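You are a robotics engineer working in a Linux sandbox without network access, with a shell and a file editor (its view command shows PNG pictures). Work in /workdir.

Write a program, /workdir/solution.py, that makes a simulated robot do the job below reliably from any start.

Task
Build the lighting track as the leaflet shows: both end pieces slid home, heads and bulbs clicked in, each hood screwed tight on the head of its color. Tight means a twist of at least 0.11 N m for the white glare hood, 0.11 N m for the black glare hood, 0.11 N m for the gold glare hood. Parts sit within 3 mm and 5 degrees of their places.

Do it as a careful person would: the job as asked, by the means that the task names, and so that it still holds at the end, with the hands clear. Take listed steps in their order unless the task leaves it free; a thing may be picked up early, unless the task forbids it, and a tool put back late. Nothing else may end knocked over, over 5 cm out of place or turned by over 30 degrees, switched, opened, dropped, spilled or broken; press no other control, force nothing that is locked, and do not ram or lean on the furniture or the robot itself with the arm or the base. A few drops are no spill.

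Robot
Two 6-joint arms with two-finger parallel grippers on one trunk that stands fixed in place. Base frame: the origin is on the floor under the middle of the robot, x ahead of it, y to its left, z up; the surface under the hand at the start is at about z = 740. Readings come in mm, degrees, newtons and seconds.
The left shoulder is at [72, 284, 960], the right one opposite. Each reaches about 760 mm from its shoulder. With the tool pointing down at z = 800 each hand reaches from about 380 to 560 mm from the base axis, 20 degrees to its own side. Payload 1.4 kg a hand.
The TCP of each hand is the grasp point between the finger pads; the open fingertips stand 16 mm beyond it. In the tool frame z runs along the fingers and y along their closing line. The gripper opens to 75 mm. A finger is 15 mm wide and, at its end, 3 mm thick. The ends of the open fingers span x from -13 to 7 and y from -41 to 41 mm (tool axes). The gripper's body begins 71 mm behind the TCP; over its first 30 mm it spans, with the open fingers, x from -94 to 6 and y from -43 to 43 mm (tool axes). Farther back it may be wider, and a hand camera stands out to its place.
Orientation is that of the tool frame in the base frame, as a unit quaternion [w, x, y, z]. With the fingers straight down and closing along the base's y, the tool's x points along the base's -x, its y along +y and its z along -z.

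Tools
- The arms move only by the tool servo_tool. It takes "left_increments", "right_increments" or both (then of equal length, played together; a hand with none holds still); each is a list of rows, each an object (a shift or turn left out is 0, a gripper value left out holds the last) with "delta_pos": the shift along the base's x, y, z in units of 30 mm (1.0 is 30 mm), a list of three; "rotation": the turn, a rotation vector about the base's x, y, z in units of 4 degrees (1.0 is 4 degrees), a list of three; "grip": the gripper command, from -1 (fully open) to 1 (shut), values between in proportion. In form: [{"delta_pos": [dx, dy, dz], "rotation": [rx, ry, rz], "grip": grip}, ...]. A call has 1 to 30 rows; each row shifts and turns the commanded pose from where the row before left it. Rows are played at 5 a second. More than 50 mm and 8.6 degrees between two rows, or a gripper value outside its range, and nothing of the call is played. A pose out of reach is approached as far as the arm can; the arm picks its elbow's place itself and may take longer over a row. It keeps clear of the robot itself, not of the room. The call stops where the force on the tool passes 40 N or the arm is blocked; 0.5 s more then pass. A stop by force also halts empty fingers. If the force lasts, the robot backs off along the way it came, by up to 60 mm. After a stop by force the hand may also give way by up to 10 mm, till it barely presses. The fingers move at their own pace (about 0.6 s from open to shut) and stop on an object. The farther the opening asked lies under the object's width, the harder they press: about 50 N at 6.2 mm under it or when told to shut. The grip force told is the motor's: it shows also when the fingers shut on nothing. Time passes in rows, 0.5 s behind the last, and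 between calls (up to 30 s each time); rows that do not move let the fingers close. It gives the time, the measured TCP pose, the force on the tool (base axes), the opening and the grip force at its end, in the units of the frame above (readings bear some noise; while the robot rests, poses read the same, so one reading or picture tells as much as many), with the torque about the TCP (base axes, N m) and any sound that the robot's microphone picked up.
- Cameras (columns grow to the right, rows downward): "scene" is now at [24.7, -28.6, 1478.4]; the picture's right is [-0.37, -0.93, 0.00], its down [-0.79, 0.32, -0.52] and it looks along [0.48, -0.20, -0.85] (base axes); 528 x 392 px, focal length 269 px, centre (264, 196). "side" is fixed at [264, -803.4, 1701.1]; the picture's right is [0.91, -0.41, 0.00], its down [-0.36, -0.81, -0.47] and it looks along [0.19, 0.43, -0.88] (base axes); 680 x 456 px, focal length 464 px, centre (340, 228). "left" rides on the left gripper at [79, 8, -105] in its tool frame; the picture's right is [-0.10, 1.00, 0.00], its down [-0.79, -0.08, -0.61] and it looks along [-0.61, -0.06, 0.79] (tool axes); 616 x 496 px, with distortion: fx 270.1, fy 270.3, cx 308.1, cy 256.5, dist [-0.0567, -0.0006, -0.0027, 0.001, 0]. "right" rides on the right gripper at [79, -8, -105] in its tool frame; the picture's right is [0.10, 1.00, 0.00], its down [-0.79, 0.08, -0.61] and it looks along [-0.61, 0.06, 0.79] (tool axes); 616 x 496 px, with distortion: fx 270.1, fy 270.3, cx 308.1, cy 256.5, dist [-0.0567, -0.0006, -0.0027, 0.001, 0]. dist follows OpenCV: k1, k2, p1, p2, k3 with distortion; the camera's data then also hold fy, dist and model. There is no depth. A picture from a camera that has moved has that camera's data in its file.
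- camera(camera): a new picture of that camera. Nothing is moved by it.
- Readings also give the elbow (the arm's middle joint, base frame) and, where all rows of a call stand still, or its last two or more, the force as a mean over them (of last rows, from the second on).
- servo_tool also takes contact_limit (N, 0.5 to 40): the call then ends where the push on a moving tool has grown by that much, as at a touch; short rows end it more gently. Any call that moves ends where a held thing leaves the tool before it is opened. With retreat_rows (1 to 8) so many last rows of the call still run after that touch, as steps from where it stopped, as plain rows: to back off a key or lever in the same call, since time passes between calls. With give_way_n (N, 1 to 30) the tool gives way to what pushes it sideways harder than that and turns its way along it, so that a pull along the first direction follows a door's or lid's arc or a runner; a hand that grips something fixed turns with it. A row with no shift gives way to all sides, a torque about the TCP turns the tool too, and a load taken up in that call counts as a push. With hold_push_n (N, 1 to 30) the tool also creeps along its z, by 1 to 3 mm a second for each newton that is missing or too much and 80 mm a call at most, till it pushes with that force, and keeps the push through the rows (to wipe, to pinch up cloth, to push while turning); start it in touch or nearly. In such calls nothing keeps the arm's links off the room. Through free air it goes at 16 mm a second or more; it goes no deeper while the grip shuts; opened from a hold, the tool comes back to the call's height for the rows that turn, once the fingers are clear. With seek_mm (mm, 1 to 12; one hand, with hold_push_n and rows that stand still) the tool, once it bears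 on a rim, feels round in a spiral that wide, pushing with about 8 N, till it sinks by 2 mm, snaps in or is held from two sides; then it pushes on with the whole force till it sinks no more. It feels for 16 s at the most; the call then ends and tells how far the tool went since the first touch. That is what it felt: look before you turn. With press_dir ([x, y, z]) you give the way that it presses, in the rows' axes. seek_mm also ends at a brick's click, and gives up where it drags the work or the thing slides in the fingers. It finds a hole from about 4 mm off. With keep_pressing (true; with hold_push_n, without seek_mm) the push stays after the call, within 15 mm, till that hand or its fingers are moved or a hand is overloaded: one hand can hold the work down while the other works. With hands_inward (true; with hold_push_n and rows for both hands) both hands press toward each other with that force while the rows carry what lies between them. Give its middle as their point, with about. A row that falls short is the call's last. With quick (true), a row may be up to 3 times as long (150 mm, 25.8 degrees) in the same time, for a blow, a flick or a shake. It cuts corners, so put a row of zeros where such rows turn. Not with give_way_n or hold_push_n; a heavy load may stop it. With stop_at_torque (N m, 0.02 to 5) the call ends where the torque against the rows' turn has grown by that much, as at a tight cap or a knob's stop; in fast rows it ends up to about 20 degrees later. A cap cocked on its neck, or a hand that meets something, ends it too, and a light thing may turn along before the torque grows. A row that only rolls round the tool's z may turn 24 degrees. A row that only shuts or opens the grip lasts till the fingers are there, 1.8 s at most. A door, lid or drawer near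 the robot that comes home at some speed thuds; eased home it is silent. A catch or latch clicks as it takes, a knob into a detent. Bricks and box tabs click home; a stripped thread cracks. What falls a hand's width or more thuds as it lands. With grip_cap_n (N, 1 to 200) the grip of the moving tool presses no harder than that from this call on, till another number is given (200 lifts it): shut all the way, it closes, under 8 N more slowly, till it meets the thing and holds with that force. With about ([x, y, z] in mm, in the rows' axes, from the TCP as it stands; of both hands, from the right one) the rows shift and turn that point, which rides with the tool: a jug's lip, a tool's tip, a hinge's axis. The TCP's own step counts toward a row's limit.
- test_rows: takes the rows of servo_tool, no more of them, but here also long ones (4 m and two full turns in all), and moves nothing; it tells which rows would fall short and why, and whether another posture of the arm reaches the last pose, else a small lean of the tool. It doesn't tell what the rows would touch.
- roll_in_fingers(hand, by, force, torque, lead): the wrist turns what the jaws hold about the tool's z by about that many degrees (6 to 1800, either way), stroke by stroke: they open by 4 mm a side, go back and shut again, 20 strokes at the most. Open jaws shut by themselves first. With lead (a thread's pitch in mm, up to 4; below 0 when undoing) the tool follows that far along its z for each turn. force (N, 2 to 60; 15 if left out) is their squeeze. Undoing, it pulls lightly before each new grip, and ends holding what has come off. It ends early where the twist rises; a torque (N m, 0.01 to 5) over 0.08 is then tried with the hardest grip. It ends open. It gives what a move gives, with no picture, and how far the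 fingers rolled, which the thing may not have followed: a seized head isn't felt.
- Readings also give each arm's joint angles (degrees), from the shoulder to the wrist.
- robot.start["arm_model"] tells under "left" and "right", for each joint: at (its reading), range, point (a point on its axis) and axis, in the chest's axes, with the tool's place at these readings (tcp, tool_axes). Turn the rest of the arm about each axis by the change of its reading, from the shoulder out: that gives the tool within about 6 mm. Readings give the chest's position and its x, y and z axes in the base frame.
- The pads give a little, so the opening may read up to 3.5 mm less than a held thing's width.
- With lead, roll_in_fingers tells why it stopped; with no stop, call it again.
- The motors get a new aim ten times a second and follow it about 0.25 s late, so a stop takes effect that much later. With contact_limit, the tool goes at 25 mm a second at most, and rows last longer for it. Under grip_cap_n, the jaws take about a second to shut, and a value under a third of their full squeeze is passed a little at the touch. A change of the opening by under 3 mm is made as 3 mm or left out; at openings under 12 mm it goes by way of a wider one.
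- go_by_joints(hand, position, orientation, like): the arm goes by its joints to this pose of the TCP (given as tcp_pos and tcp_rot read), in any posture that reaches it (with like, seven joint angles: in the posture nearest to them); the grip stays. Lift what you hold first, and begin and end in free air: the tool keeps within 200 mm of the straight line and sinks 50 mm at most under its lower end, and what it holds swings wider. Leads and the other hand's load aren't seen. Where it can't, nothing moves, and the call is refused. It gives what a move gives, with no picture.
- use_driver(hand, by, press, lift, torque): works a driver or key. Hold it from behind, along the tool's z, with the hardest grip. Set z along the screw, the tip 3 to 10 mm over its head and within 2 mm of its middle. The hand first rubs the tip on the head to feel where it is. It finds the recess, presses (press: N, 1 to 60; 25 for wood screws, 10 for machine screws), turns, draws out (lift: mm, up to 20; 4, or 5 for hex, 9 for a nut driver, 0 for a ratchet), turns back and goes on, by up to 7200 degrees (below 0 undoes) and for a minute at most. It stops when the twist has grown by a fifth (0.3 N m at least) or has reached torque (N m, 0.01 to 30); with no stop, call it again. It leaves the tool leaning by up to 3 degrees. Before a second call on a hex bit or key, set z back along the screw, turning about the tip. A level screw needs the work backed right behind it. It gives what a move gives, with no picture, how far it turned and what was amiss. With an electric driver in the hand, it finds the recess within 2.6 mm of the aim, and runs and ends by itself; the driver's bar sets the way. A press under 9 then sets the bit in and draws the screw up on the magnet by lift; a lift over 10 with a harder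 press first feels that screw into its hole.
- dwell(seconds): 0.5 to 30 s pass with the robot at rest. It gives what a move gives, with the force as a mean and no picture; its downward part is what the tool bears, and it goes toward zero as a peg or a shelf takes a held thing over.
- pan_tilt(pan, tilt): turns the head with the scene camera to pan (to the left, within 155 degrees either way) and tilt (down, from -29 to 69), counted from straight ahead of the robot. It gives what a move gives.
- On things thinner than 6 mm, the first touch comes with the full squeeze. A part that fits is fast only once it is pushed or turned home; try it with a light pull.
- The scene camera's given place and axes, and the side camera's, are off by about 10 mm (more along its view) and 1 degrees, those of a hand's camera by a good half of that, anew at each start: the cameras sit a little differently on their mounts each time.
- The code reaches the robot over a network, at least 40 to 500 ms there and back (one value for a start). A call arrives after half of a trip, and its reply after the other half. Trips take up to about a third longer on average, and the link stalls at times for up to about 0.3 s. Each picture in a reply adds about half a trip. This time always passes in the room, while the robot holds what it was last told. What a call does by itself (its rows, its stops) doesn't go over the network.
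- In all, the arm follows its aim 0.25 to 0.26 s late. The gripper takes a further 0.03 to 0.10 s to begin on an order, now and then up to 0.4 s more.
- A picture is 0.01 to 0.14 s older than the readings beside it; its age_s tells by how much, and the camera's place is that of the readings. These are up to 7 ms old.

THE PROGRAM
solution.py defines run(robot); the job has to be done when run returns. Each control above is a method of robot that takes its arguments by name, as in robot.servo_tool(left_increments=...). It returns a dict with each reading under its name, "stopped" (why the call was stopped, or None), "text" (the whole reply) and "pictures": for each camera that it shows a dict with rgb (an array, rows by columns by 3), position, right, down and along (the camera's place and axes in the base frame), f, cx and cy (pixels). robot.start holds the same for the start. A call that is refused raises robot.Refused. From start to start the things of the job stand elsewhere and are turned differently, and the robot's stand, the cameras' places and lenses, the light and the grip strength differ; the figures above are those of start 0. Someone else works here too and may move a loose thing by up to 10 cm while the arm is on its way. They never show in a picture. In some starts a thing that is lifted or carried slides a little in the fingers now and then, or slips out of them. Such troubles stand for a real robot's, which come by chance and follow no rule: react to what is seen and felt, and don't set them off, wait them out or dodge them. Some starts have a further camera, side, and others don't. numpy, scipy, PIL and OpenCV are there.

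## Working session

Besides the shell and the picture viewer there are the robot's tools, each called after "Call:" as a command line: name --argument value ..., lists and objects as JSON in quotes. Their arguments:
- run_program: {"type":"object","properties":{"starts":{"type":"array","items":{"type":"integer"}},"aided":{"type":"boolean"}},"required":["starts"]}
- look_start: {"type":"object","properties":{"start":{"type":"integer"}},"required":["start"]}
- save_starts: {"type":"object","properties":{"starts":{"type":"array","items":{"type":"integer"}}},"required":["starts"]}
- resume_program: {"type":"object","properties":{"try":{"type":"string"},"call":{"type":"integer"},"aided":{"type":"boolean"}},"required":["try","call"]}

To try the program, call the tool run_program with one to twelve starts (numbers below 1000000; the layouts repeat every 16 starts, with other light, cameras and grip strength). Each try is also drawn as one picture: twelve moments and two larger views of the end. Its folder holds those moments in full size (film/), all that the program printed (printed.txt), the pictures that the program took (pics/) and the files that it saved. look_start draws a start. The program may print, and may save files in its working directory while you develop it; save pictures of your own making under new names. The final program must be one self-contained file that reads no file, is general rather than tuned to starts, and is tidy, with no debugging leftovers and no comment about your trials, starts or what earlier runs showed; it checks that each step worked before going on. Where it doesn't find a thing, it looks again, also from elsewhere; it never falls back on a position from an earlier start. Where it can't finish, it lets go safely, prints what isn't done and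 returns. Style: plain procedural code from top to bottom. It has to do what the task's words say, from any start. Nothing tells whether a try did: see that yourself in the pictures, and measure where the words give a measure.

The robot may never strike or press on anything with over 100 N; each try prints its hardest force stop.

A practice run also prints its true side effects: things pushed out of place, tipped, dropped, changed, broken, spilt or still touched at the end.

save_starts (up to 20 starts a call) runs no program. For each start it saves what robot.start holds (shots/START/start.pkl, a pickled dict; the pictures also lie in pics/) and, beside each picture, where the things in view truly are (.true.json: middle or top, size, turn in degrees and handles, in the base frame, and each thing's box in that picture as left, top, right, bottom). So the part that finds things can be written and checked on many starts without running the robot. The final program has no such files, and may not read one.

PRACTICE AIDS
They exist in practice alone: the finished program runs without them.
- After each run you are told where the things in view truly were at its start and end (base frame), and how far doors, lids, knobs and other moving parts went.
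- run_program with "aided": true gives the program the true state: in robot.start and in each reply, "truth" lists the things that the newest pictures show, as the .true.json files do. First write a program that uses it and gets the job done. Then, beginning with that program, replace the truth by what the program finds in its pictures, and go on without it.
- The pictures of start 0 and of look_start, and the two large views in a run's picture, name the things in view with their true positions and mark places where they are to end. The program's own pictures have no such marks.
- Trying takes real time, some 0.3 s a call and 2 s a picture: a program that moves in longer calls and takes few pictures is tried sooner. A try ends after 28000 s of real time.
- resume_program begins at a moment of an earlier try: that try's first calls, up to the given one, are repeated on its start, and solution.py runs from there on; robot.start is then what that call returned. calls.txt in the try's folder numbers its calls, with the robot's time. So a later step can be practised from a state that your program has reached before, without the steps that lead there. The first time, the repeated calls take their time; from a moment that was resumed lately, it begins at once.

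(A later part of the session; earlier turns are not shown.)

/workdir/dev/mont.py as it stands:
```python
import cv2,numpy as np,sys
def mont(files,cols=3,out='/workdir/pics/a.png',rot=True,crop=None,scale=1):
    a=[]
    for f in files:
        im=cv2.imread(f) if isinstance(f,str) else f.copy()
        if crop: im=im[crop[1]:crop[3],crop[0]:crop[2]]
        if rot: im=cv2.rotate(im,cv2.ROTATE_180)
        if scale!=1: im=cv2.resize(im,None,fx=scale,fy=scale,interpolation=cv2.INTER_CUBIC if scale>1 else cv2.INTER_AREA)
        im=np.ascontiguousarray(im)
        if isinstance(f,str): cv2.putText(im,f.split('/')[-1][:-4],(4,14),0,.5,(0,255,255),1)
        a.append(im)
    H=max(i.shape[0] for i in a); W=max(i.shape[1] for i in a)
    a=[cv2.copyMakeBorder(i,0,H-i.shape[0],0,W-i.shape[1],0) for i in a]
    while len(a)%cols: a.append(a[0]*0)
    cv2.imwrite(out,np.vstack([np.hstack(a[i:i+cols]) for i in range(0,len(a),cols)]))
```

```bash
cd /workdir; cat src/s04_calibration.py src/s06_survey.py src/s07_finding.py
```

```text
# ---------------------------------------------------------------- calibration

ERROR_SPREAD = np.r_[20, 20, 10, 1.5, 1.5, 2, [3.0] * 6, 0.4 * SAG + 1e-3, [5.0] * 3, [0.35] * 3]
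ARM = {h: dict(errors=np.zeros(24), covariance=np.diag(ERROR_SPREAD ** 2), sightings=[], fingers=None) for h in HANDS}
FINGER_EDGES = ([(6.5, 2.93, 13), (6.45, 7.45, -12), (6.6, 10.09, -19), (6.75, 23.6, -52)],
                [(-6.5, 0.1, 13), (-19.3, 0.1, -2), (-47.6, 2.06, -33)])


def true_camera(hand, q, errors):
    return true_tool(hand, q, errors) @ camera_mount(hand, errors)


def pose_view(view):
    """Gives a hand's view the pose that the arm's calibration tells."""
    hand = view['camera']
    view['tool'] = true_tool(hand, view['q'], ARM[hand]['errors'])
    view['T'] = view['tool'] @ camera_mount(hand, ARM[hand]['errors'])
    mask_gripper(view)


def fit_fingers(view):
    """Finds where the camera sits on the hand from the outline of the open fingers."""
    hand = view['camera']
    lines = [(line_edge(a, b, UP, UP, step=2), s, s * (1 - 2 * k)) for k, edge in enumerate(FINGER_EDGES)
             for a, b in zip(edge, edge[1:]) for s in (1, -1)]
    points = np.vstack([(e[:, :3] + [0, view['width'] / 2, 0]) * [1, s, 1] for e, s, _ in lines])
    directions = np.vstack([e[:, 3:6] * [1, s, 1] * outward for e, s, outward in lines])
    nominal = camera_mount(hand, np.zeros(24))
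    local = {**view, 'T': nominal}
    red = cv2.GaussianBlur(np.log(view['rgb'][..., 0] + np.float32(10)), (0, 0), 1.4)
    rise = np.dstack([cv2.Sobel(red, -1, 1, 0), cv2.Sobel(red, -1, 0, 1)]) / 8
    edges = edge_points(local, points[::2], directions[::2])
    moves = np.stack(grid(*[np.arange(-14, 14.1, 1.0)] * 3), -1)
    contrast = (sample(rise, project(local, edges['X'] - moves[:, None])[0]) * edges['normal']).sum(-1)
    local['T'] = offset(moves[np.clip(contrast, 0, 0.08).mean(1).argmax()]) @ nominal
    stiffness = spring(*ERROR_SPREAD[18:])
    for reach in (4, 3, 2, 2, 1.5):
        H, b, hits = edge_equations(local, edge_points(local, points, directions), reach, place(local['T']))
        local['T'] = nudged(local['T'], np.linalg.solve(H + stiffness, -b - stiffness @ between(nominal, local['T'])))
    best = ARM[hand]['fingers']
    if hits[0] / hits[1] > (best['support'] if best else 0.5):
        ARM[hand]['fingers'] = dict(support=hits[0] / hits[1], step=between(nominal, local['T']),
                                    weight=whitener(H, [0.25] * 3 + [0.05] * 3))


def whitener(info, floor):
    """Weights for a pose measured with the given information, and never better than the floor."""
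    covariance = np.linalg.inv(info + 1e-6 * np.eye(6)) + np.diag(np.square(floor))
    return np.linalg.inv(np.linalg.cholesky(covariance))


def solve_arm(hand):
    arm, track = ARM[hand], THINGS['track']['T']

    def misfit(errors):
        terms = [errors / ERROR_SPREAD]
        if arm['fingers']:
            terms.append(arm['fingers']['weight'] @ (errors[18:] - arm['fingers']['step']))
        if arm['sightings']:
            q, camera, seen, weight = (np.array(column) for column in zip(*arm['sightings']))
            expected = camera @ inverse(true_camera(hand, q, errors)) @ track
            terms.append((weight @ between(seen, expected)[..., None]).ravel())
        return np.concatenate(terms)

    result = least_squares(misfit, arm['errors'], x_scale=ERROR_SPREAD, loss='soft_l1', f_scale=3)
    arm['errors'], arm['covariance'] = result.x, np.linalg.inv(result.jac.T @ result.jac)


def camera_spread(hand, q):
    """Covariance of the camera's pose at the joint angles q, as the calibration stands."""
    arm = ARM[hand]
    moved = true_camera(hand, q[..., None, :], arm['errors'] + np.diag(ERROR_SPREAD) * 0.01)
    J = between(true_camera(hand, q, arm['errors'])[..., None, :, :], moved) / (0.01 * ERROR_SPREAD[:, None])
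    return np.swapaxes(J, -1, -2) @ arm['covariance'] @ J + np.diag([0.5] * 3 + [0.02] * 3)


def sight_track(view):
    """Finds the track in a hand's view and adds that to the arm's calibration."""
    hand, track = view['camera'], THINGS['track']
    spread = camera_spread(hand, view['q'])
    cameras = nudged(view['T'], RANDOM.multivariate_normal(np.zeros(6), 1.5 * spread, 60))
    poses = view['T'] @ inverse(cameras) @ track['T']
    middles = project(view, place(poses))[0]
    reach = min(3 * middles.std(0).max() + 4, 70)
    maps = evidence(view, [])
    for shrink in (0.5, 0.25, 0.12):
        best = match(view, maps, track['model'], poses, reach, detail=110)[0][:4]
        cameras = nudged(view['T'], RANDOM.multivariate_normal(np.zeros(6), shrink ** 2 * spread, (12, 4)))
        poses, reach = np.concatenate([best, (view['T'] @ inverse(cameras) @ best).reshape(-1, 4, 4)]), reach * 0.5 + 2
    fits = [fit_edges(view, track['model'], T, T, spring(15, 15, 15, 3, 3, 3), [], (8, 6, 4, 3, 2, 2)) for T in best]
    fit = max(fits, key=lambda f: f['support'])
    if fit['support'] > 0.5 and fit['count'] > 120:
        ARM[hand]['sightings'].append((view['q'], view['T'], fit['T'], whitener(0.3 * fit['info'], [0.7] * 3 + [0.1] * 3)))
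        solve_arm(hand)
        pose_view(view)
        return True
    return False


def find_track(view):
    """Finds the track on its board in the head camera's picture."""
    track = THINGS['track']
    x, y = np.meshgrid(np.arange(150, 900, 5.0), np.arange(-900, 900, 5.0))
    pixels = project(view, np.dstack([x, y, 0 * x + TABLE + 20]))[0].astype(np.float32)
    maps = evidence(view, [])
    above = np.dstack([cv2.remap(m, pixels, None, cv2.INTER_LINEAR)
                       for m in (maps['wood'], np.maximum(maps['white'], maps['black']), view['tones']['table'] * np.float32(0.01))])
    candidates = []
    for yaw in range(-45, 46, 3):
        u, v = np.meshgrid(np.arange(-300, 301, 5.0), np.arange(-300, 301, 5.0))
        local = abs(apply(rz(-yaw), np.dstack([u, v, 0 * u])))
        rail, board, margin = ((local[..., 0] < a) & (local[..., 1] < b) for a, b in ((18, TRACK_HALF), (37.5, 280), (52, 295)))
        kernel = np.dstack([board & ~rail, 2 * rail, margin & ~board]).astype(np.float32)
        score = sum(cv2.filter2D(above[..., k], -1, kernel[..., k], borderType=cv2.BORDER_CONSTANT) for k in range(3))
        i = np.unravel_index(score.argmax(), score.shape)
        candidates.append((score[i] / kernel.sum(), x[i], y[i], yaw))
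    score, x, y, yaw = max(candidates)
    if score < 0.25:
        return False
    T = shift(x, y, TABLE) @ rz(yaw)
    track['T'] = fit_edges(view, track['model'], T, T, spring(8, 8, 0.01, 0.01, 0.01, 2), [], (2, 2, 1.5))['T']
    return True


# ---------------------------------------------------------------- survey

SCENE = {}


def add_things():
    names = [('track', 'track', 'white'), ('leaflet', 'leaflet', 'white'), ('head block', 'head block', 'wood'),
             ('bulb block', 'bulb block', 'wood'), ('power feed', 'feed', 'white'), ('end cap', 'cap', 'white')]
    for i, colour in enumerate(COLOURS):
        names += [(f'{colour} head', 'head', colour), (f'bulb {i + 1}', 'bulb', 'white'), (f'{colour} hood', 'hood', colour)]
    for name, kind, colour in names:
        THINGS[name] = dict(name=name, kind=kind, colour=colour, model=make_model(kind, colour), T=None,
                            fitted=False, shunned=0.0, cleared=0, turned=0.0, lain=[])
    track = THINGS['track']
    THINGS['power feed'].update(base=track, seat=shift(0, TRACK_HALF + 20.2, 25) @ rz(-90))
    THINGS['end cap'].update(base=track, seat=shift(0, -TRACK_HALF - 3.1, 25) @ rz(-90))
    for i, colour in enumerate(COLOURS):
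        head = THINGS[f'{colour} head']
        head.update(base=track, seat=shift(0, (1 - i) * SLOT_PITCH, TRACK_TOP + 34) @ rz(90))
        THINGS[f'bulb {i + 1}'].update(base=head, seat=shift(0, 0, 39))
        THINGS[f'{colour} hood'].update(base=head, seat=shift(0, 0, 60.3))


def find_table(view):
    """The outline of the table top, from the head camera's picture."""
    x, y = np.meshgrid(np.arange(150, 1200, 10.0), np.arange(-1200, 1200, 10.0))
    spots = np.dstack([x, y, 0 * x + TABLE])
    top = (sample(view['tones']['table'], project(view, spots)[0]) > 0) & in_sight(view, spots)
    _, labels, stats, _ = cv2.connectedComponentsWithStats(cv2.erode(top.astype(np.uint8), np.ones((3, 3), np.uint8)))
    top = labels == 1 + stats[1:, cv2.CC_STAT_AREA].argmax()
    SCENE['table'] = ConvexHull(np.c_[x[top], y[top]]).equations


def table_margin(points):
    """How far inside the table's outline points lie."""
    return -(points[..., :2] @ SCENE['table'][:, :2].T + SCENE['table'][:, 2]).max(-1) + 10


def over_table(view, z, margin):
    """The pixels that look at the level z at least the margin inside the table's outline."""
    h, w = view['clear'].shape
    pixels = np.dstack(np.meshgrid(np.arange(1.5, w, 4), np.arange(1.5, h, 4)))
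    inside = table_margin(on_level(view, pixels, z)) > margin
    return cv2.resize(inside.astype(np.uint8), (w, h), interpolation=cv2.INTER_NEAREST) > 0


def find_leaflet(views):
    """Finds the leaflet, which stands behind the track, by its pale outline against the table."""
    leaflet = THINGS['leaflet']
    rough = leaflet['T'] is None
    T = offset(place(THINGS['track']['T']) + [330, 0, 133]) @ rz(-90) @ rx(64) if rough else leaflet['T']
    edges = np.r_[np.stack(grid(np.linspace(-200, 200, 15), -148, 0, 0, -1, 0), -1),
                  np.stack(grid(-210, np.linspace(-138, 60, 9), 0, -1, 0, 0), -1),
                  np.stack(grid(210, np.linspace(-138, 60, 9), 0, 1, 0, 0), -1)]
    views = sorted(views, key=lambda view: -in_sight(view, apply(T, edges[:, :3])).sum() / length(place(view['T']) - place(T)))[:6]
    for step in (14, 7, 3) if rough else (7, 3):
        x, y, yaw = grid(*[np.arange(-10, 11) * step] * 2, np.arange(-8, 9) * step / 3)
        poses = offset(place(T)) @ shift(x, y, 0) @ rz(yaw) @ offset(-place(T)) @ T
        contrast = sum(side * sample(view['tones']['table'] * view['clear'], project(view, apply(poses, edges[:, :3] + side * step * edges[:, 3:]))[0]).sum(1)
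                       for view in views for side in (1, -1))
        T = poses[contrast.argmax()]
    leaflet['T'] = T


def viewpoints(hand):
    """Many joint poses at which the hand hangs well above the table, with the camera's poses."""
    count, s = 6000, SIDE[hand]
    swing = RANDOM.uniform(-75, 70, count)
    lean = RANDOM.uniform(0, 360, count)
    tools = (offset(shoulder(hand) * [1, 1, 0]) @ rz(s * swing) @ shift(RANDOM.uniform(230, 560, count), 0, RANDOM.uniform(880, 1010, count))
             @ rz(lean) @ ry(RANDOM.uniform(0, 45, count)) @ rz(RANDOM.uniform(-110, 110, count) - lean) @ DOWN)
    q = joints_for(hand, tools)
    q = q[(joint_margin(q) > 9) & (q[:, 2] > 42) & (place(tools)[:, 0] > 240)]
    q = q[arm_room(hand, q).min(1) >= FAR]
    return q, true_camera(hand, q, ARM[hand]['errors'])


def sight_quality(hand, cameras, points):
    """How well each camera pose shows each point, from 0 to 1."""
    blank = dict(SCENE['lens', hand], T=camera_mount(hand, ARM[hand]['errors']), tool=np.eye(4), width=OPEN)
    mask_gripper(blank)
    blank.update(T=np.eye(4), clear=cv2.erode(blank['clear'].astype(np.uint8), np.ones((41, 41), np.uint8)) > 0)
    local = apply(inverse(cameras), points)
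    distance = length(local)
    steep = (place(cameras)[:, None, 2] - points[:, 2]) / distance
    return in_sight(blank, local) * np.clip((700 - distance) / 350, 0, 1) * np.clip((steep - 0.3) / 0.4, 0, 1)


def journey_cost(hand, q):
    return abs(q - joints_of(hand)).max(-1) / 100 + 0.6 * ARM[hand]['parked']


def calibrate(hand):
    """Looks at the track from the poses that tell most about the arm's errors. Gives the views."""
    track = THINGS['track']
    q, cameras = viewpoints(hand)
    line = apply(track['T'], np.stack(grid(0, np.arange(-270, 271, 30), 20), -1))
    sight = sight_quality(hand, cameras, line).mean(1)
    good = np.argsort(sight)[::-1][:max(40, min(500, (sight > 0.55 * sight.max()).sum()))]
    q, sight, views = q[good], sight[good], []
    for _ in range(12):
        known = len(ARM[hand]['sightings'])
        if known >= 7:
            break
        news = np.linalg.slogdet(camera_spread(hand, q))[1] if known else 0
        pick = np.argmax(0.5 * news + (4 if known else 12) * sight - 0.7 * journey_cost(hand, q))
        goal, q, sight = q[pick], np.delete(q, pick, 0), np.delete(sight, pick)
        try:
            travel(hand, goal)
        except Setback:
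            continue
        view = look(hand)
        if known < 3:
            fit_fingers(view)
            solve_arm(hand)
            pose_view(view)
        sight_track(view)
        views.append(view)
    if len(ARM[hand]['sightings']) < 3:
        raise Setback(f'the {hand} camera does not find the track')
    for view in views:
        pose_view(view)
    return views


def table_cells():
    cells = np.stack(grid(np.arange(190, 850, 30.0), np.arange(-1000, 1000, 30.0), TABLE + 20), -1)
    reach = np.minimum(*(length((cells - shoulder(hand))[:, :2]) for hand in HANDS))
    return cells[(table_margin(cells) > -30) & (reach < 780)]


def coverage(view, cells):
    return sight_quality(view['camera'], view['T'][None], cells)[0]


def look_further(cells, weights, seen):
    """Takes the view that best shows the weighted cells that are not yet well seen. Gives it in a list."""
    options = []
    for hand in HANDS:
        if not ARM[hand]['load']:
            q, cameras = viewpoints(hand)
            gain = np.maximum(sight_quality(hand, cameras[:800], cells) - seen, 0) @ weights
            worth = gain / (2 + journey_cost(hand, q[:800]))
            options.append((worth.max(), hand, q[worth.argmax()]))
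    _, hand, goal = max(options, key=lambda option: option[0])
    try:
        if width_of(hand) < OPEN - 3:
            set_grip(hand, OPEN)
        travel(hand, goal)
    except Setback:
        return []
    return [look(hand)]


def begin(robot):
    ROBOT.update(robot=robot, reading=robot.start)
    add_things()
    for hand in HANDS:
        ARM[hand].update(lag=np.zeros(6), force=NO_FORCE, load=None, hold=None, parked=False, heard='')
        lens = make_view(command('camera', camera=hand)['pictures'][hand], hand)
        SCENE['lens', hand] = {key: lens[key] for key in ('f', 'centre', 'inside')}
    for hand in sorted(HANDS, key=lambda h: -SIDE[h] * place(tool_of(h))[1]):
        park(hand)
    for pan in (0, 25, -25):
        view = look_from_head(pan)
        if find_track(view):
            find_table(view)
            find_leaflet([view])
            return view
    raise Setback('the track is not to be seen')


# ---------------------------------------------------------------- finding the loose things

RESTS = {   # the ways a thing may lie, the usual one first
    'head block': [rx(0)], 'bulb block': [rx(0)],
    'feed': [rx(0), rx(180), rx(90), rx(-90), ry(-90)],
    'cap': [rx(0), rx(180), rx(90), rx(-90), ry(90)],
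    'head': [rx(74), rx(92) @ rz(90), rx(180), rx(58), rx(90), rx(108), rx(75) @ rz(90)],
    'bulb': [rx(0), rx(66.6), rx(180)],
    'hood': [rx(0), rx(90), rx(180)]}
STEADY_RESTS = {'feed': 5, 'cap': 5, 'head': 2, 'bulb': 2, 'hood': 2}   # so many of them serve for setting a part down
ROUND = ('bulb', 'hood')
END_PIECES = ('feed', 'cap')


def alike_turns(kind, step=15):
    """The turns that leave a thing of this kind looking the same."""
    return rz(np.arange(0, 360, step if kind in ROUND else 180 if kind == 'head' else 360))


def resting(thing, turns):
    """The turned poses, set down on the table at the origin."""
    return shift(0, 0, TABLE - apply(turns, thing['model']['hull'])[..., 2].min(-1)) @ turns


def levelled(thing, T):
    """The pose set exactly on the table, if it is all but one of the thing's firm rests."""
    for rest in RESTS[thing['kind']][:2 if thing['kind'] == 'head' else None]:
        ups = rest[2, :3] @ alike_turns(thing['kind'], 1)[:, :3, :3]
        up = T[:3, :3] @ ups[angle_between(ups, T[2, :3]).argmin()]
        flat = nudged(T, np.r_[0, 0, 0, np.degrees(np.cross(up, UP))])
        drop = apply(flat, thing['model']['hull'])[:, 2].min() - TABLE
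        if angle_between(up, UP) < 4 and abs(drop) < 4:
            return shift(0, 0, -drop) @ flat
    return T


def loose_evidence(view, others):
    """Evidence for things on the table; what lies beyond its edges tells nothing."""
    if 'zone' not in view:
        top = cv2.erode(((view['tones']['table'] > 50) & view['clear'] & over_table(view, TABLE, -40)).astype(np.uint8), np.ones((5, 5)))
        view['zone'] = np.zeros_like(top)
        if top.any():
            cv2.fillConvexPoly(view['zone'], cv2.convexHull(cv2.findNonZero(top)), 1)
    maps = {tone: np.where(view['zone'], m, np.minimum(m, 0)) for tone, m in evidence(view, others).items()}
    maps['any'] = np.maximum.reduce([np.maximum(m, 0) for m in maps.values()])
    return maps


def blobs(views, maps, tone):
    """Places just over the table that show the tone from most sides, the plainest first."""
    x, y = np.meshgrid(np.arange(150, 950, 5.0), np.arange(-1000, 1000, 5.0))
    spots = np.dstack([x, y, 0 * x + TABLE + 18])
    votes, weights = 0, 0.05
    for view, view_maps in zip(views, maps):
        weight = in_sight(view, spots) * (300 / np.maximum(length(spots - place(view['T'])), 300)) ** 3
        votes = votes + weight * np.maximum(sample(view_maps[tone], project(view, spots)[0]), 0)
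        weights = weights + weight
    votes = cv2.GaussianBlur(votes / weights * (table_margin(spots) > -15), (0, 0), 1.6)
    peaks = (votes > 0.25) & (votes == cv2.dilate(votes, np.ones((11, 11), np.uint8)))
    return spots[peaks][np.argsort(-votes[peaks])]


def best_views(views, spot, radius, others, count):
    """The indices of the views that show the spot's surroundings best."""
    ball = spot + radius * np.stack(grid((-1, 0, 1), (-1, 0, 1), (-0.3, 0.4)), -1) * 0.7
    marks = []
    for view in views:
        eye = place(view['T'])
        free = in_sight(view, ball)
        for other in others:
            if free.any() and length(place(other['T']) - spot) < other['model']['radius'] + 150:
                free &= ~hidden(other['model'], apply(inverse(other['T']), eye), apply(inverse(other['T']), ball)) | (ball[:, 2] < spot[2])
        marks.append(free.mean() ** 3 * (eye[2] - spot[2]) / max(length(eye - spot), 220) ** 2)
    return [i for i in np.argsort(marks)[::-1][:count] if marks[i] > 0.12 * max(marks)]


def match_level(views, maps, shape, poses, cell, slide):
    """Slides the model along the table from each pose, by up to slide cells, against all views at once.

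    Gives the poses found, best first, the area that each explains, and its share of the model's area.
    """
    tones = sorted({s['tone'] for s in [*shape['solids'], *shape['marks']]})
    inks = {t: tuple(float(t == name) for name in tones) for t in tones}
    middle, half = place(poses).mean(0), int(shape['radius'] / cell + 30 / cell + 2)
    span = np.arange(-half - slide, half + slide + 1) * cell
    spots = middle + np.dstack([*np.meshgrid(span, -span), np.zeros((len(span),) * 2)])
    size, spectra, areas = [fft.next_fast_len(len(span), True)] * 2, 0, 0
    for view, view_maps in zip(views, maps):
        eye, pixels = place(view['T']), project(view, spots)[0].astype(np.float32)
        from_above = dict(T=offset(eye) @ rx(180), f=(eye - middle)[2] / cell, centre=half + (eye - middle)[:2] * [1, -1] / cell)
        field = np.array([cv2.remap(view_maps[t], pixels, None, cv2.INTER_LINEAR) for t in tones])
        stencils = np.zeros((len(poses), len(tones), 2 * half + 1, 2 * half + 1), np.float32)
        for stencil, T in zip(stencils, poses):
            canvas = np.zeros((4 * half + 2, 4 * half + 2, len(tones)), np.float32)
            paint(canvas, from_above, shape, T, inks, 0, 2)
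            stencil[:] = np.atleast_3d(cv2.resize(canvas, stencil.shape[1:], interpolation=cv2.INTER_AREA)).transpose(2, 0, 1)
        spectra = spectra + (fft.rfft2(field, size) * fft.rfft2(stencils, size).conj()).sum(1)
        areas = areas + stencils.sum((1, 2, 3))
    tables = fft.irfft2(spectra, size)[:, :2 * slide + 1, :2 * slide + 1].reshape(len(poses), -1)
    v, u = np.divmod(tables.argmax(1), 2 * slide + 1)
    scores = tables.max(1)
    order = np.argsort(-scores)
    found = shift((u - slide) * cell, (slide - v) * cell, 0) @ poses
    return found[order], scores[order] * cell ** 2 / len(views), (scores / np.maximum(areas, 1))[order]


def guesses(views, maps, thing, spot):
    """Rough poses of the thing near the spot, as pairs of a score and a pose."""
    shape, found = thing['model'], []
    for k, rest in enumerate(RESTS[thing['kind']]):
        upright = thing['kind'] in ROUND and abs(rest[2, 2]) > 0.99
        turns = rz(np.arange(0, 180 if 'block' in thing['kind'] else 360, 360 if upright else 15.0)) @ rest
        poses, scores, shares = match_level(views[:3], maps[:3], shape, offset(spot * [1, 1, 0]) @ resting(thing, turns),
                                            shape['radius'] / 12, 11)
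        apart = angle_between(poses[:, :3, 0], poses[0, :3, 0]) > 60
        found += [(scores[i] * (0.9 if k else 1), poses[i]) for i in {0, apart.argmax()} if shares[i] > 0.3]
    found.sort(key=lambda guess: -guess[0])
    return [guess for guess in found[:4] if guess[0] > 0.8 * found[0][0]]


def judge(views, maps, thing, T, others):
    """Fits the thing to the views from the pose T on, and tells how well it then suits them."""
    fit = fit_jointly(views, thing['model'], T, spring(8, 8, 8, 8, 8, 8), others)
    total, telling, _ = np.sum([agreement(view, m, thing['model'], L) * (length(place(view['T']) - place(T)) / view['f']) ** 2
                                for view, m, L in zip(views, maps, fit['local'])], 0)
    lowest = apply(fit['T'], thing['model']['hull'])[:, 2].min() - TABLE
    fit.update(purity=total / max(telling, 1), score=max(total, 0) / len(views) * fit['support'] ** 2)
    if thing['kind'] in END_PIECES and fit['T'][2, 2] < -0.9:   # they look much the same upside down, but seldom lie so
        fit['score'] *= 0.7
    apart = all(gap(t['model'], apply(inverse(t['T']), place(fit['T']))) > -5 for t in others if t['kind'] != 'leaflet')
    fit['good'] = fit['support'] > 0.42 and fit['purity'] > 0.5 and -6 < lowest < 45 and fit['count'] > 25 and apart
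    return fit


def refine(views, maps, thing, T, others):
    """The best fit from a rough pose; the thing may lean on something or stand on it."""
    shape = thing['model']
    fits = [judge(views, maps, thing, T, others)]
    if fits[0]['support'] < 0.7:
        for size in (1, 0.6, 0.3):
            steps = RANDOM.normal(0, size, (24, 6)) * [0, 0, 7, 8, 8, 8] * ([1, 1, 0, 0, 0, 1] if 'block' in thing['kind'] else 1)
            poses = nudged(T, np.vstack([np.zeros(6), steps]))
            poses[:, 2, 3] += np.maximum(TABLE - 1 - apply(poses, shape['hull'])[..., 2].min(-1), 0)
            T = match_level(views, maps, shape, poses, min(shape['radius'] / 20, 4), 6)[0][0]
        fits.append(judge(views, maps, thing, T, others))
    return max(fits, key=lambda fit: (fit['good'], fit['score']))


def find_things(views):
    """Looks in the views for all loose things that have no pose, the largest first."""
    for tone in ('wood', 'gold', 'black', 'white'):
        trials = {}
        while True:
            wanted = {t['kind']: t for t in THINGS.values() if t['T'] is None and t['colour'] == tone and t['kind'] in RESTS}
            if not wanted:
                break
            others = known_things()
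            maps = [loose_evidence(view, others) for view in views]
            queue = []
            for spot in blobs(views, maps, tone)[:14]:
                for kind, thing in wanted.items():
                    chosen = best_views(views, spot, min(thing['model']['radius'], 100), others, 4)
                    sight = [views[i] for i in chosen], [maps[i] for i in chosen], thing
                    if chosen and (kind, *spot) not in trials:
                        trials[(kind, *spot)] = dict(guesses=guesses(*sight, spot))
                    if chosen and trials[(kind, *spot)]['guesses']:
                        queue.append((trials[(kind, *spot)], sight))
            best = None
            for trial, sight in sorted(queue, key=lambda entry: -entry[0]['guesses'][0][0]):
                if best and trial['guesses'][0][0] < 0.8 * best[2]:
                    break
                if 'fit' not in trial:
                    trial['fit'] = max((refine(*sight, T, others) for _, T in trial['guesses']), key=lambda fit: (fit['good'], fit['score']))
                if trial['fit']['good'] and (not best or trial['fit']['score'] > best[0]['score']):
                    best = trial['fit'], sight[2], trial['guesses'][0][0]
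            if not best:
                break
            best[1].update(T=levelled(best[1], best[0]['T']), shunned=0.0)
            trials = {key: trial for key, trial in trials.items() if length(np.array(key[1:]) - place(best[0]['T'])) > 70 + best[1]['model']['radius']}


def missing_things():
    return [t for t in THINGS.values() if t['T'] is None and t['kind'] in RESTS]


def search(views):
    """Looks further around, with the given views to begin with, until every loose thing is found."""
    views, cells = list(views), table_cells()
    weights = 0.3 + sum(4 * np.exp(-0.5 * (length(cells - t['last']) / 100) ** 2) for t in missing_things() if 'last' in t) + 0 * cells[:, 0]
    for attempt in range(8):
        if views:
            find_things(views)
        if not missing_things():
            return
        if attempt % 3 == 1:
            for hand in HANDS:
                park(hand)
            overview = look_from_head()
            for tone in {t['colour'] for t in missing_things()}:
                for spot in blobs([overview], [loose_evidence(overview, known_things())], tone)[:8]:
                    weights = weights + 6 * np.exp(-0.5 * (length(cells - spot) / 40) ** 2)
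        for _ in range(2):
            seen = np.max([0 * weights] + [coverage(view, cells) for view in views[-8:] if attempt > 3] + [coverage(view, cells) for view in views if attempt <= 3], 0)
            views += look_further(cells, weights, seen)
```

```bash
cd /workdir; cat src/s03_vision.py; ls runs/028_start24 runs/028_start24/pics; tail -5 runs/028_start24/calls.txt | cut -c1-200; cat runs/028_start24/printed.txt
```

```text
# ---------------------------------------------------------------- pictures
# A thing is a dict with its name, kind, colour, model and pose T (None while it is not found).

THINGS = {}
TABLE_COLOUR = {}   # for each camera
TONES = ('white', 'black', 'gold', 'wood', 'table')


def known_things(*left_out):
    return [t for t in THINGS.values() if t['T'] is not None and not any(t is o for o in left_out)]


def project(view, points):
    """Pixels and depths of points."""
    X = (np.asarray(points, float) - place(view['T'])) @ view['T'][:3, :3]
    return view['centre'] + view['f'] * X[..., :2] / np.maximum(X[..., 2:], 1), X[..., 2]


def ray(view, pixels):
    xy = (np.asarray(pixels, float) - view['centre']) / view['f']
    return unit(np.concatenate([xy, np.ones(xy.shape[:-1] + (1,))], -1) @ view['T'][:3, :3].T)


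def on_level(view, pixels, z):
    r = ray(view, pixels)
    return place(view['T']) + r * ((z - view['T'][2, 3]) / np.minimum(r[..., 2], -0.01))[..., None]


def sample(image, pixels):
    h, w = image.shape[:2]
    u = np.clip(np.round(pixels), 0, [w - 1, h - 1]).astype(int)
    return image[u[..., 1], u[..., 0]]


def in_sight(view, points):
    pixels, depth = project(view, points)
    return (depth > 20) & sample(view['clear'], pixels)


def ramp(x, low, high):
    return np.clip(2 * (x - low) / (high - low) - 1, -1, 1)


def sort_tones(view):
    """How well each pixel suits each tone, from -100 to 100; colours count against the table's."""
    image = cv2.GaussianBlur(view['rgb'].astype(np.float32), (0, 0), 0.9) + 3
    colour = np.log(np.dstack([image[..., 0] / image[..., 1], image[..., 1] / image[..., 2], image.mean(2)]))
    if view['camera'] not in TABLE_COLOUR:
        spots = np.stack(grid(np.arange(220, 800, 8), np.arange(-700, 700, 8), TABLE), -1)
        seen = sample(colour, project(view, spots[in_sight(view, spots)])[0])
        ruddy = seen[:, 0] - seen[:, 1]
        TABLE_COLOUR[view['camera']] = np.median(seen[ruddy > np.percentile(ruddy, 85) - 0.12], 0).astype(np.float32)
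    red, yellow, light = np.moveaxis(colour - TABLE_COLOUR[view['camera']], -1, 0)
    plain = ramp(yellow, 0.2, 0.13)
    grey = np.minimum(ramp(red, -0.08, -0.16), plain)
    tones = [np.minimum(grey, ramp(light, -0.8, -0.3)),
             np.maximum(np.minimum(grey, ramp(light, 0, -0.4)), np.minimum(ramp(light, -0.9, -1.4), ramp(yellow, 0.5, 0.3))),
             ramp(yellow, 0.42, 0.62),
             np.minimum(ramp(yellow, 0.09, 0.16), ramp(yellow, 0.65, 0.5)),
             np.minimum(np.minimum(-grey, plain), ramp(light, -1.4, -0.9))]
    view['tones'] = {name: (100 * t).astype(np.int8) for name, t in zip(TONES, tones)}


def make_view(picture, camera):
    """A picture without lens distortion, with the camera's pose as the robot gives it."""
    rgb, f = np.ascontiguousarray(picture['rgb']), picture['f']
    centre = np.array([picture['cx'], picture['cy']]) - 0.5
    inside = np.ones(rgb.shape[:2], np.uint8)
    if picture.get('dist') is not None:
        lens = np.array([[f, 0, centre[0]], [0, picture['fy'], centre[1]], [0, 0, 1]])
        centre = centre + [30, 25]
        straight = np.array([[f, 0, centre[0]], [0, f, centre[1]], [0, 0, 1]])
        maps = cv2.initUndistortRectifyMap(lens, np.array(picture['dist'], float), None, straight,
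                                           (rgb.shape[1] + 60, rgb.shape[0] + 50), cv2.CV_32FC1)
        rgb = cv2.remap(rgb, *maps, cv2.INTER_CUBIC, borderMode=cv2.BORDER_REPLICATE)
        inside = cv2.remap(inside, *maps, cv2.INTER_NEAREST)
    inside = cv2.erode(inside, np.ones((7, 7), np.uint8), borderValue=0) > 0
    axes = Rotation.from_matrix(np.c_[picture['right'], picture['down'], picture['along']]).as_matrix()
    return dict(camera=camera, rgb=rgb, f=f, centre=centre, inside=inside, clear=inside, T=pose(axes, picture['position']))


def polygon(view, corners):
    """The picture of a convex body, cut off close to the camera; None if it lies behind."""
    pixels, depth = project(view, corners)
    depth = depth - 12
    if depth.min() > 0:
        return pixels
    if depth.max() <= 0:
        return None
    i, j = grid(np.nonzero(depth > 0)[0], np.nonzero(depth <= 0)[0])
    cuts = corners[i] + (corners[j] - corners[i]) * (depth[i] / (depth[i] - depth[j]))[:, None]
    return project(view, np.vstack([corners[depth > 0], cuts]))[0]


def paint(canvas, view, shape, T, inks, origin=0.0, scale=1.0):
    """Paints a model's solids from back to front, each tone with its ink."""
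    eye = (place(view['T']) - place(T)) @ T[:3, :3]
    solids = sorted(shape['solids'], key=lambda s: -abs((s['hull'][0, 2] + s['hull'][-1, 2]) / 2 - eye[2]))
    patches = [(s['hull'], s['tone']) for s in solids]
    patches += [(m['edges'][:, :3], m['tone']) for m in shape['marks'] if m['facing'] * (eye[2] - m['edges'][0, 2]) > 0]
    for corners, tone in patches:
        pixels = polygon(view, apply(T, corners))
        if pixels is not None:
            points = np.round(((pixels - origin + 0.5) * scale - 0.5) * 16).astype(np.int32)
            cv2.fillConvexPoly(canvas, cv2.convexHull(points), inks[tone], cv2.LINE_8, 4)


def mask_gripper(view):
    covered = np.zeros(view['inside'].shape, np.uint8)
    paint(covered, view, gripper_model(view['width']), view['tool'], {'black': 1})
    view['clear'] = view['inside'] & (cv2.dilate(covered, np.ones((7, 7), np.uint8)) == 0)


def evidence(view, others):
    """For each tone, how far each pixel speaks for a thing of that tone that is not one of the others."""
    explained = np.zeros(view['clear'].shape, bool)
    for tone in TONES[:4]:
        inks = {t: int(t in (tone, 'any') or (t, tone) == ('white', 'black')) for t in (*TONES, 'any')}
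        covered = np.zeros(explained.shape, np.uint8)
        for other in others:
            if any(inks[s['tone']] for s in other['model']['solids']):
                paint(covered, view, other['model'], other['T'], inks)
        explained |= (cv2.dilate(covered, np.ones((5, 5), np.uint8)) > 0) & (view['tones'][tone] > -30)
    return {tone: np.where(explained, np.float32(-0.15), view['tones'][tone] * np.float32(0.01)) * view['clear']
            for tone in TONES[:4]}


def match(view, maps, shape, poses, reach, detail=45):
    """Swings each pose about the camera by up to reach pixels to suit the picture; gives them best first, with scores."""
    tones = sorted({s['tone'] for s in [*shape['solids'], *shape['marks']]} - {'any'})
    inks = {t: tuple(float(t == name) for name in tones) for t in (*tones, 'any')}
    size = np.array(view['clear'].shape[::-1])
    pixels = project(view, apply(poses, shape['hull']))[0].reshape(-1, 2)
    low, high = np.clip(pixels.min(0) - 1, -reach, size), np.clip(pixels.max(0) + 1, 0, size + reach)
    step = max(1, int(round((high - low).max() / detail)))
    slide, low = int(np.ceil(reach / step)), np.floor(low).astype(int)
    cells = np.maximum(np.ceil((high - low) / step).astype(int), 2)
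    move = np.float32([[1, 0, slide * step - low[0]], [0, 1, slide * step - low[1]]])
    field = np.dstack([cv2.resize(cv2.warpAffine(maps[t], move, tuple((cells + 2 * slide) * step), flags=cv2.INTER_NEAREST),
                                  tuple(cells + 2 * slide), interpolation=cv2.INTER_AREA) for t in tones])
    found, scores = [], []
    for T in poses:
        canvas = np.zeros((2 * cells[1], 2 * cells[0], len(tones)), np.float32)
        paint(canvas, view, shape, T, inks, low, 2 / step)
        table = cv2.matchTemplate(field, cv2.resize(canvas, tuple(cells), interpolation=cv2.INTER_AREA), cv2.TM_CCORR)
        _, score, _, where = cv2.minMaxLoc(table)
        middle = (low + high) / 2
        target = middle + (np.array(where) - slide) * step
        eye = offset(place(view['T']))
        swing = np.degrees(np.cross(ray(view, middle), ray(view, target)))
        found.append(nudged(eye, np.r_[0, 0, 0, swing]) @ inverse(eye) @ T)
        scores.append(score * step ** 2)
    order = np.argsort(scores)[::-1]
    return np.array(found)[order], np.array(scores)[order]


def edge_points(view, points, directions):
    """Pixels and picture normals of edge points; those seen end-on are left out."""
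    pixels, depth = project(view, points)
    along = project(view, points + 0.5 * directions)[0] - pixels
    keep = length(along) * depth / view['f'] > 0.12
    return dict(X=points[keep], pixels=pixels[keep], depth=depth[keep], normal=unit(along[keep])[:, ::-1] * [1, -1])


def visible_edges(view, shape, T, others):
    eye = apply(inverse(T), place(view['T']))
    points, directions = outline(shape, eye)
    X = apply(T, points)
    keep = np.nonzero(in_sight(view, X))[0]
    if len(keep):
        keep = keep[~hidden(shape, eye, points[keep])]
    for other in others:
        back = inverse(other['T'])
        sight = place(other['T']) - place(view['T'])
        aside = length(np.cross(sight, unit(place(T) - place(view['T']))))
        if len(keep) and aside < other['model']['radius'] + shape['radius']:
            keep = keep[~hidden(other['model'], apply(back, place(view['T'])), apply(back, X[keep]), 0.3)]
    return edge_points(view, X[keep], directions[keep] @ T[:3, :3].T)


def search_edges(view, edges, reach):
    """For each edge point, the way in pixels to the likeliest edge across it, and that edge's weight."""
    if 'smooth' not in view:
        view['smooth'] = cv2.GaussianBlur(view['rgb'].astype(np.float32), (0, 0), 0.7)
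    steps = np.arange(-np.ceil(reach) - 2, np.ceil(reach) + 2.1, 0.5)
    normal = edges['normal']
    profile = 0
    for aside in (-1.3, 0, 1.3):
        line = (edges['pixels'] + aside * normal[:, ::-1] * [-1, 1])[:, None] + steps[:, None] * normal[:, None]
        profile = profile + cv2.remap(view['smooth'], line.astype(np.float32), None, cv2.INTER_LINEAR,
                                      borderMode=cv2.BORDER_REPLICATE) / 3
    slope = length(profile[:, 2:] - profile[:, :-2])
    steps, middle = steps[2:-2], slope[:, 1:-1]
    strength = middle * np.clip(np.sqrt(90 / (profile[:, 2:-2].mean(2) + 10)), 0.8, 1.6)
    peak = (middle >= slope[:, :-2]) & (middle > slope[:, 2:]) & (strength > 3.5)
    score = peak * np.minimum(strength, 25) ** 0.7 * np.exp(-0.5 * (steps / (0.6 * reach)) ** 2)
    i, j = np.arange(len(score)), score.argmax(1)
    a, b, c = slope[i, j], slope[i, j + 1], slope[i, j + 2]
    weight = (score[i, j] > 0) * np.clip(strength[i, j] / 14, 0, 1) ** 2
    return np.where(weight > 0, steps[j] + 0.25 * (a - c) / np.minimum(a - 2 * b + c, -1e-6), 0), weight


def edge_equations(view, edges, reach, origin):
    """Normal equations for a nudge about origin that lays the edges on the picture's, and how many lie on it now."""
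    if not len(edges['X']):
        return np.zeros((6, 6)), np.zeros(6), np.zeros(3)
    miss, weight = search_edges(view, edges, reach)
    off = abs(miss) / np.maximum(0.9, 0.8 * view['f'] / edges['depth'])
    hits = np.array([np.sqrt(weight) @ (off < 1), len(miss), np.sqrt(weight) @ np.exp(-3 * off ** 2)])
    weight = weight / (1 + (miss / (0.25 * reach + 0.1)) ** 2) ** 2 * np.minimum(1, view['f'] / edges['depth'])
    xy, normal = (edges['pixels'] - view['centre']) / view['f'], edges['normal']
    pull = (np.c_[normal, -(normal * xy).sum(1)] * (view['f'] / edges['depth'])[:, None]) @ view['T'][:3, :3].T
    J = np.c_[pull, np.radians(np.cross(edges['X'] - origin, pull))]
    return J.T @ (J * weight[:, None]), J.T @ (weight * miss), hits


def fit_edges(view, shape, T, prior, stiffness, others, reaches=(6, 4, 3, 2, 2)):
    """Lays the model's edges on the picture, held towards the prior pose with the given 6x6 stiffness."""
    for reach in reaches:
        H, b, hits = edge_equations(view, visible_edges(view, shape, T, others), reach, place(T))
        T = nudged(T, np.linalg.solve(H + stiffness, b - stiffness @ between(prior, T)))
    return dict(T=T, info=H, support=hits[0] / max(hits[1], 1), closeness=hits[2] / max(hits[1], 1), count=hits[1])


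def fit_jointly(views, shape, T, stiffness, others, reaches=(7, 5, 3, 2, 2)):
    """Like fit_edges for several views, each of which may see the thing a little off, as its camera's pose is."""
    slack, prior, local = spring(1.5, 1.5, 1.5, 0.4, 0.4, 0.4), T, [T] * len(views)
    for reach in reaches:
        terms = [edge_equations(v, visible_edges(v, shape, L, others), reach, place(L)) for v, L in zip(views, local)]
        H, b, hits = (np.array(column) for column in zip(*terms))
        b = b[..., None] + H @ between(T, np.array(local))[..., None]
        give = np.linalg.inv(H + slack)
        info = (slack @ give @ H).sum(0)
        step = np.linalg.solve(info + stiffness, (slack @ give @ b).sum(0)[:, 0] - stiffness @ between(prior, T))
        local = nudged(T, (give @ (b + slack @ step[:, None]))[..., 0])
        T = nudged(T, step)
    return dict(T=T, info=info, local=local, support=hits[:, 0].sum() / max(hits[:, 1].sum(), 1), count=hits[:, 1].sum())


def spring(*spreads):
    """Stiffness for given spreads: three in mm, then three in degrees."""
    return np.diag(1 / np.square(spreads, dtype=float))


def agreement(view, maps, shape, T):
    """The summed evidence under the model's picture, and the number of pixels that tell."""
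    inks = {t: i + 1 for i, t in enumerate(TONES[:4])}
    canvas = np.zeros(view['clear'].shape, np.uint8)
    paint(canvas, view, shape, T, {**inks, 'any': 0})
    values = np.concatenate([maps[t][canvas == inks[t]] for t in inks])
    return np.array([values.sum(), (abs(values) > 0.2).sum(), len(values)])
runs/028_start24:
calls.txt
film
film.png
pics
printed.txt
solution.py

runs/028_start24/pics:
000_left.json
000_left.png
000_right.json
000_right.png
000_scene.json
000_scene.png
000_side.json
000_side.png
001_left.json
001_left.png
002_right.json
002_right.png
008_scene.json
008_scene.png
011_left.json
011_left.png
014_left.json
014_left.png
018_left.json
018_left.png
021_left.json
021_left.png
024_left.json
024_left.png
026_left.json
026_left.png
029_left.json
029_left.png
034_right.json
034_right.png
036_right.json
036_right.png
039_right.json
039_right.png
043_right.json
043_right.png
046_right.json
046_right.png
049_right.json
049_right.png
051_right.json
051_right.png
054_right.json
054_right.png
35 102.8 s camera
36 106.2 s servo_tool
37 106.6 s camera
38 110.3 s servo_tool
39 110.7 s camera
```

```bash
cd /workdir; cat dev/t15.py; cat dev/t53.py | head -40; cat dev/lib.py; ls runs | tail -40 | tr '\n' ' '
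```

```text
exec(open('/workdir/dev/lib.py').read())
import os
for s in sys.argv[1:]:
    f=[p for p in (f'/workdir/runs/{r}_start{s}/ck_survey.pkl' for r in ('029','028','027','026')) if os.path.exists(p)]
    if f: restore(None,f[0])
    else: load_found(s)
    t0=time.time(); out=[]
    for n in ORDER:
        th=THINGS[n]; txt=''.join(w[0] for w in n.split())+n[-2:]+':'
        for _ in range(6):
            try: t,leg=next_leg(th)
            except Setback as e:
                txt+=' FAIL(take %s, fit %s)'%([round(grasp_costs(h,th,th['T'][None],obstacles_for(h,th)).min(),1) for h in HANDS],[round(home_costs(h,th,obstacles_for(h,th)).min(),1) for h in HANDS]); break
            txt+=f" {'' if t is th else '['+t['name']+']'}{leg['hand'][0]}{leg['cost']:.0f}"
            if leg['rest'] is None: break
            t['T']=leg['rest']; t['lain']=t['lain']+[leg['rest']]
        th.update(T=home_of(th),fitted=True); out.append(txt.replace('np.float64','').split(':',1)[1])
    print('start',s,place(THINGS['track']['T'])[:2].round(),round(time.time()-t0),'s |',' |'.join(out),flush=True)
exec(open('/workdir/dev/lib.py').read())
import os
def load_any(s):
    f=[p for p in (f'/workdir/runs/{r}_start{s}/ck_survey.pkl' for r in ('029','028','027','026')) if os.path.exists(p)]
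    if f: restore(None,f[0])
    else: load_found(s)
def topdown(extra=()):
    im=np.full((760,1300,3),255,np.uint8); px=lambda p:(int(650-p[1]*.8),int(760-p[0]*.8))
    for t in known_things():
        for s in t['model']['solids']:
            P=np.array([px(p) for p in apply(t['T'],s['hull'])]); cv2.polylines(im,[cv2.convexHull(P)],True,(0,0,0),1)
        cv2.putText(im,t['name'],px(place(t['T'])),0,.4,(0,0,255),1)
    for h in HANDS: cv2.circle(im,px(shoulder(h)),6,(255,0,0),-1)
    c=table_cells()
    for p in c[table_margin(c)>0]: cv2.circle(im,px(p),1,(0,160,0),-1)
    return im
if __name__=='__main__':
    ims=[]
    for s in sys.argv[1:]:
        load_any(s); ims.append(topdown()[:,100:1200][60:640])
        print(s,{n:(place(t['T']).round().astype(int).tolist(),round(float(angle_between(t['T'][:3,2],UP)))) for n,t in THINGS.items()})
    cv2.imwrite('/workdir/pics/a.png',np.vstack(ims))
import pickle,sys,time,glob,json
sys.path.insert(0,'/workdir/dev')
for _f in sorted(glob.glob('/workdir/src/s[0-9]*.py')): exec(compile(open(_f).read(),_f,'exec'))
from mont import mont
np.set_printoptions(precision=2,suppress=True,linewidth=170)
def reset():
    THINGS.clear(); TABLE_COLOUR.clear()
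    for h in HANDS: ARM[h].update(errors=np.zeros(24),covariance=np.diag(ERROR_SPREAD**2),sightings=[],fingers=None)
def old_views(run):
    log=pickle.load(open(f'/workdir/runs/{run}/log.pkl','rb')); V=[]; last=None
    for name,kw,rep in log:
        if 'left_tcp_pos' in rep: last=rep
        if name=='camera':
            h=kw['camera']; v=make_view(rep['pictures'][h],h); v['truth']=rep.get('truth'); v['rep']=last
            if h in HANDS: v.update(q=np.delete(last[h+'_joint angles'],2),width=last[h+'_width'])
            V.append(v)
    return V,log
def draw(v,things,scale=1.5,gain=1.4,others=None):
    im=cv2.resize(np.clip(v['rgb'][...,::-1]*gain,0,255).astype(np.uint8),None,fx=scale,fy=scale,interpolation=cv2.INTER_CUBIC)
    for t in things:
        e=visible_edges(v,t['model'],t['T'],[o for o in things if o is not t])
        for p in e['pixels']: cv2.circle(im,tuple(np.round(((p+.5)*scale-.5)*8).astype(int)),5,(0,255,0),-1,cv2.LINE_AA,3)
    return im
def load_survey(run):
    D=pickle.load(open(f'/workdir/runs/{run}/log.pkl','rb')); E=D['extra']; reset()
    ARM.update(E['ARM']); THINGS.update(E['THINGS']); SCENE.update(E['SCENE']); TABLE_COLOUR.update(E['TC'])
    for t in THINGS.values(): t['model']=make_model(t['kind'],t['colour'])
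    for v in E['views']+[E['head']]: sort_tones(v)
    return E['views'],E['head'],D
def truth_of(D):
    out={}
    for rep in [D['start']]+[r for _,_,r in D['log']]:
        for t in rep.get('truth') or []:
            key=t['name'] if 'spot' not in t['name'] else t['name']+str(round(t['centre'][0]/20))+str(round(t['centre'][1]/20))
            out[key]=t
    return list(out.values())
def compare(D,verbose=True):
    tr=[t for t in truth_of(D) if 'centre' in t]
    alias=lambda n:{'bulb':'spot bulb'}.get(n[:-2],n.replace(' head',' track head').replace(' hood',' glare hood') if 'block' not in n else n)
    P=[];out=[]
    for t in THINGS.values():
        if t['kind'] in('track',): continue
        c=[u for u in tr if u['name']==alias(t['name'])]
        if t['T'] is None: out.append((t,None)); continue
        if not c: continue
        u=min(c,key=lambda u:length(np.array(u['centre'])-place(t['T']))); out.append((t,u))
        if t['kind']!='leaflet' and length(np.array(u['centre'])-place(t['T']))<60: P.append(np.r_[place(t['T']),u['centre']])
    P=np.array(P); f=lambda p:(apply(shift(p[0],p[1],0)@rz(p[2]),P[:,:3])-P[:,3:])[:,:2].ravel()
    p=least_squares(f,np.zeros(3),loss='soft_l1',f_scale=2).x; F=shift(p[0],p[1],0)@rz(p[2])
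    for t,u in out:
        if u is None: print('   MISSING',t['name']); continue
        T=F@t['T']; e=place(T)-u['centre']; tilt=np.degrees(np.arccos(np.clip(T[2,2],-1,1))); yaw=np.degrees(np.arctan2(T[1,0],T[0,0])); d=t.get('dbg',{})
        dy=0 if t['kind'] in ROUND else (yaw-u['yaw']+90)%180-90 if 'block' in t['kind'] else (yaw-u['yaw']+180)%360-180
        bad=abs(e[1])>15 if t['kind']=='leaflet' else (length(e)>7 or abs(tilt-u["tilt"])>6 or abs(dy)>7)
        if verbose or bad: print('  ','BAD' if bad else '   ',f"{t['name']:11s} e={e.round(1)} tilt {tilt:.0f}/{u['tilt']} dyaw {dy:.0f} sup {d.get('support',0):.2f} pur {d.get('purity',0):.2f} sc {d.get('score',0):.0f}")
    return F
def load_found(s):
    import os
    f=f'/workdir/dev/found{s}.pkl'; V,H,D=load_survey(f'007_start{s}')
    if not os.path.exists(f):
        TABLE_COLOUR.clear()
        for v in V: sort_tones(v)
        find_leaflet(V); find_things(V); pickle.dump({n:t['T'] for n,t in THINGS.items()},open(f,'wb'))
    THINGS.clear(); add_things()
    for n,T in pickle.load(open(f,'rb')).items(): THINGS[n]['T']=T
    return V,H,D
ORDER=['power feed','end cap']+[c+' head' for c in COLOURS]+[f'bulb {i}' for i in (1,2,3)]+[c+' hood' for c in COLOURS]
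exec(open('/workdir/dev/devlog.py').read()); np.set_printoptions(precision=2,suppress=True,linewidth=170)
def load_run(run):
    D=pickle.load(open(f'/workdir/runs/{run}/log.pkl','rb')); restore(None,D['state']); return D
def at_view(v):
    fat(v)
    for n,(T,f) in v['poses'].items(): THINGS[n].update(T=T,fitted=f)
    for h in HANDS: ARM[h].update(load=None,hold=None)
    if v['load']: ARM[v['camera']].update(load=THINGS[v['load']],hold=v['hold']); THINGS[v['load']]['T']=v['tool']@v['hold']
    sort_tones(v)
def show(V,cols=4,scale=.75,gain=1.4,overlay=True):
    ims=[]
    for v in V:
        at_view(v); im=draw(v,[t for t in known_things() if t['kind']!='leaflet'] if overlay else [],scale,gain); im=cv2.rotate(im,cv2.ROTATE_180); cv2.putText(im,f"{v['call']} {v['camera']}",(5,18),0,.6,(0,255,255),2); ims.append(im)
    mont(ims,cols,rot=False)
def zoom(v,p,things=(),h=40,s=6,gain=1.3):
    c=project(v,p)[0]; c0=np.round(c).astype(int)-h
    M=np.float32([[s,0,-c0[0]*s+s/2-.5],[0,s,-c0[1]*s+s/2-.5]]); im=cv2.warpAffine(np.clip(v['rgb'][...,::-1]*gain,0,255).astype(np.uint8),M,(2*h*s,2*h*s),flags=cv2.INTER_CUBIC)
    for t in things:
        for q in visible_edges({**v,'clear':v['inside']},t['model'],t['T'],[o for o in things if o is not t])['pixels']: cv2.circle(im,tuple(np.round((q-c0+.5)*s-.5).astype(int)),1,(0,255,0),-1)
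    return im
016_start10 017_start10 018_start10 019_start10 020_start10 021_start10 022_start10 023_start10 024_start10 025_start10 026_start0 026_start1 026_start14 026_start2 026_start3 026_start6 027_start1 027_start10 027_start11 027_start12 027_start13 027_start2 027_start3 027_start4 027_start5 027_start6 027_start7 027_start9 028_start16 028_start17 028_start18 028_start21 028_start22 028_start23 028_start24 028_start25 028_start27 028_start28 028_start30 028_start31 
```

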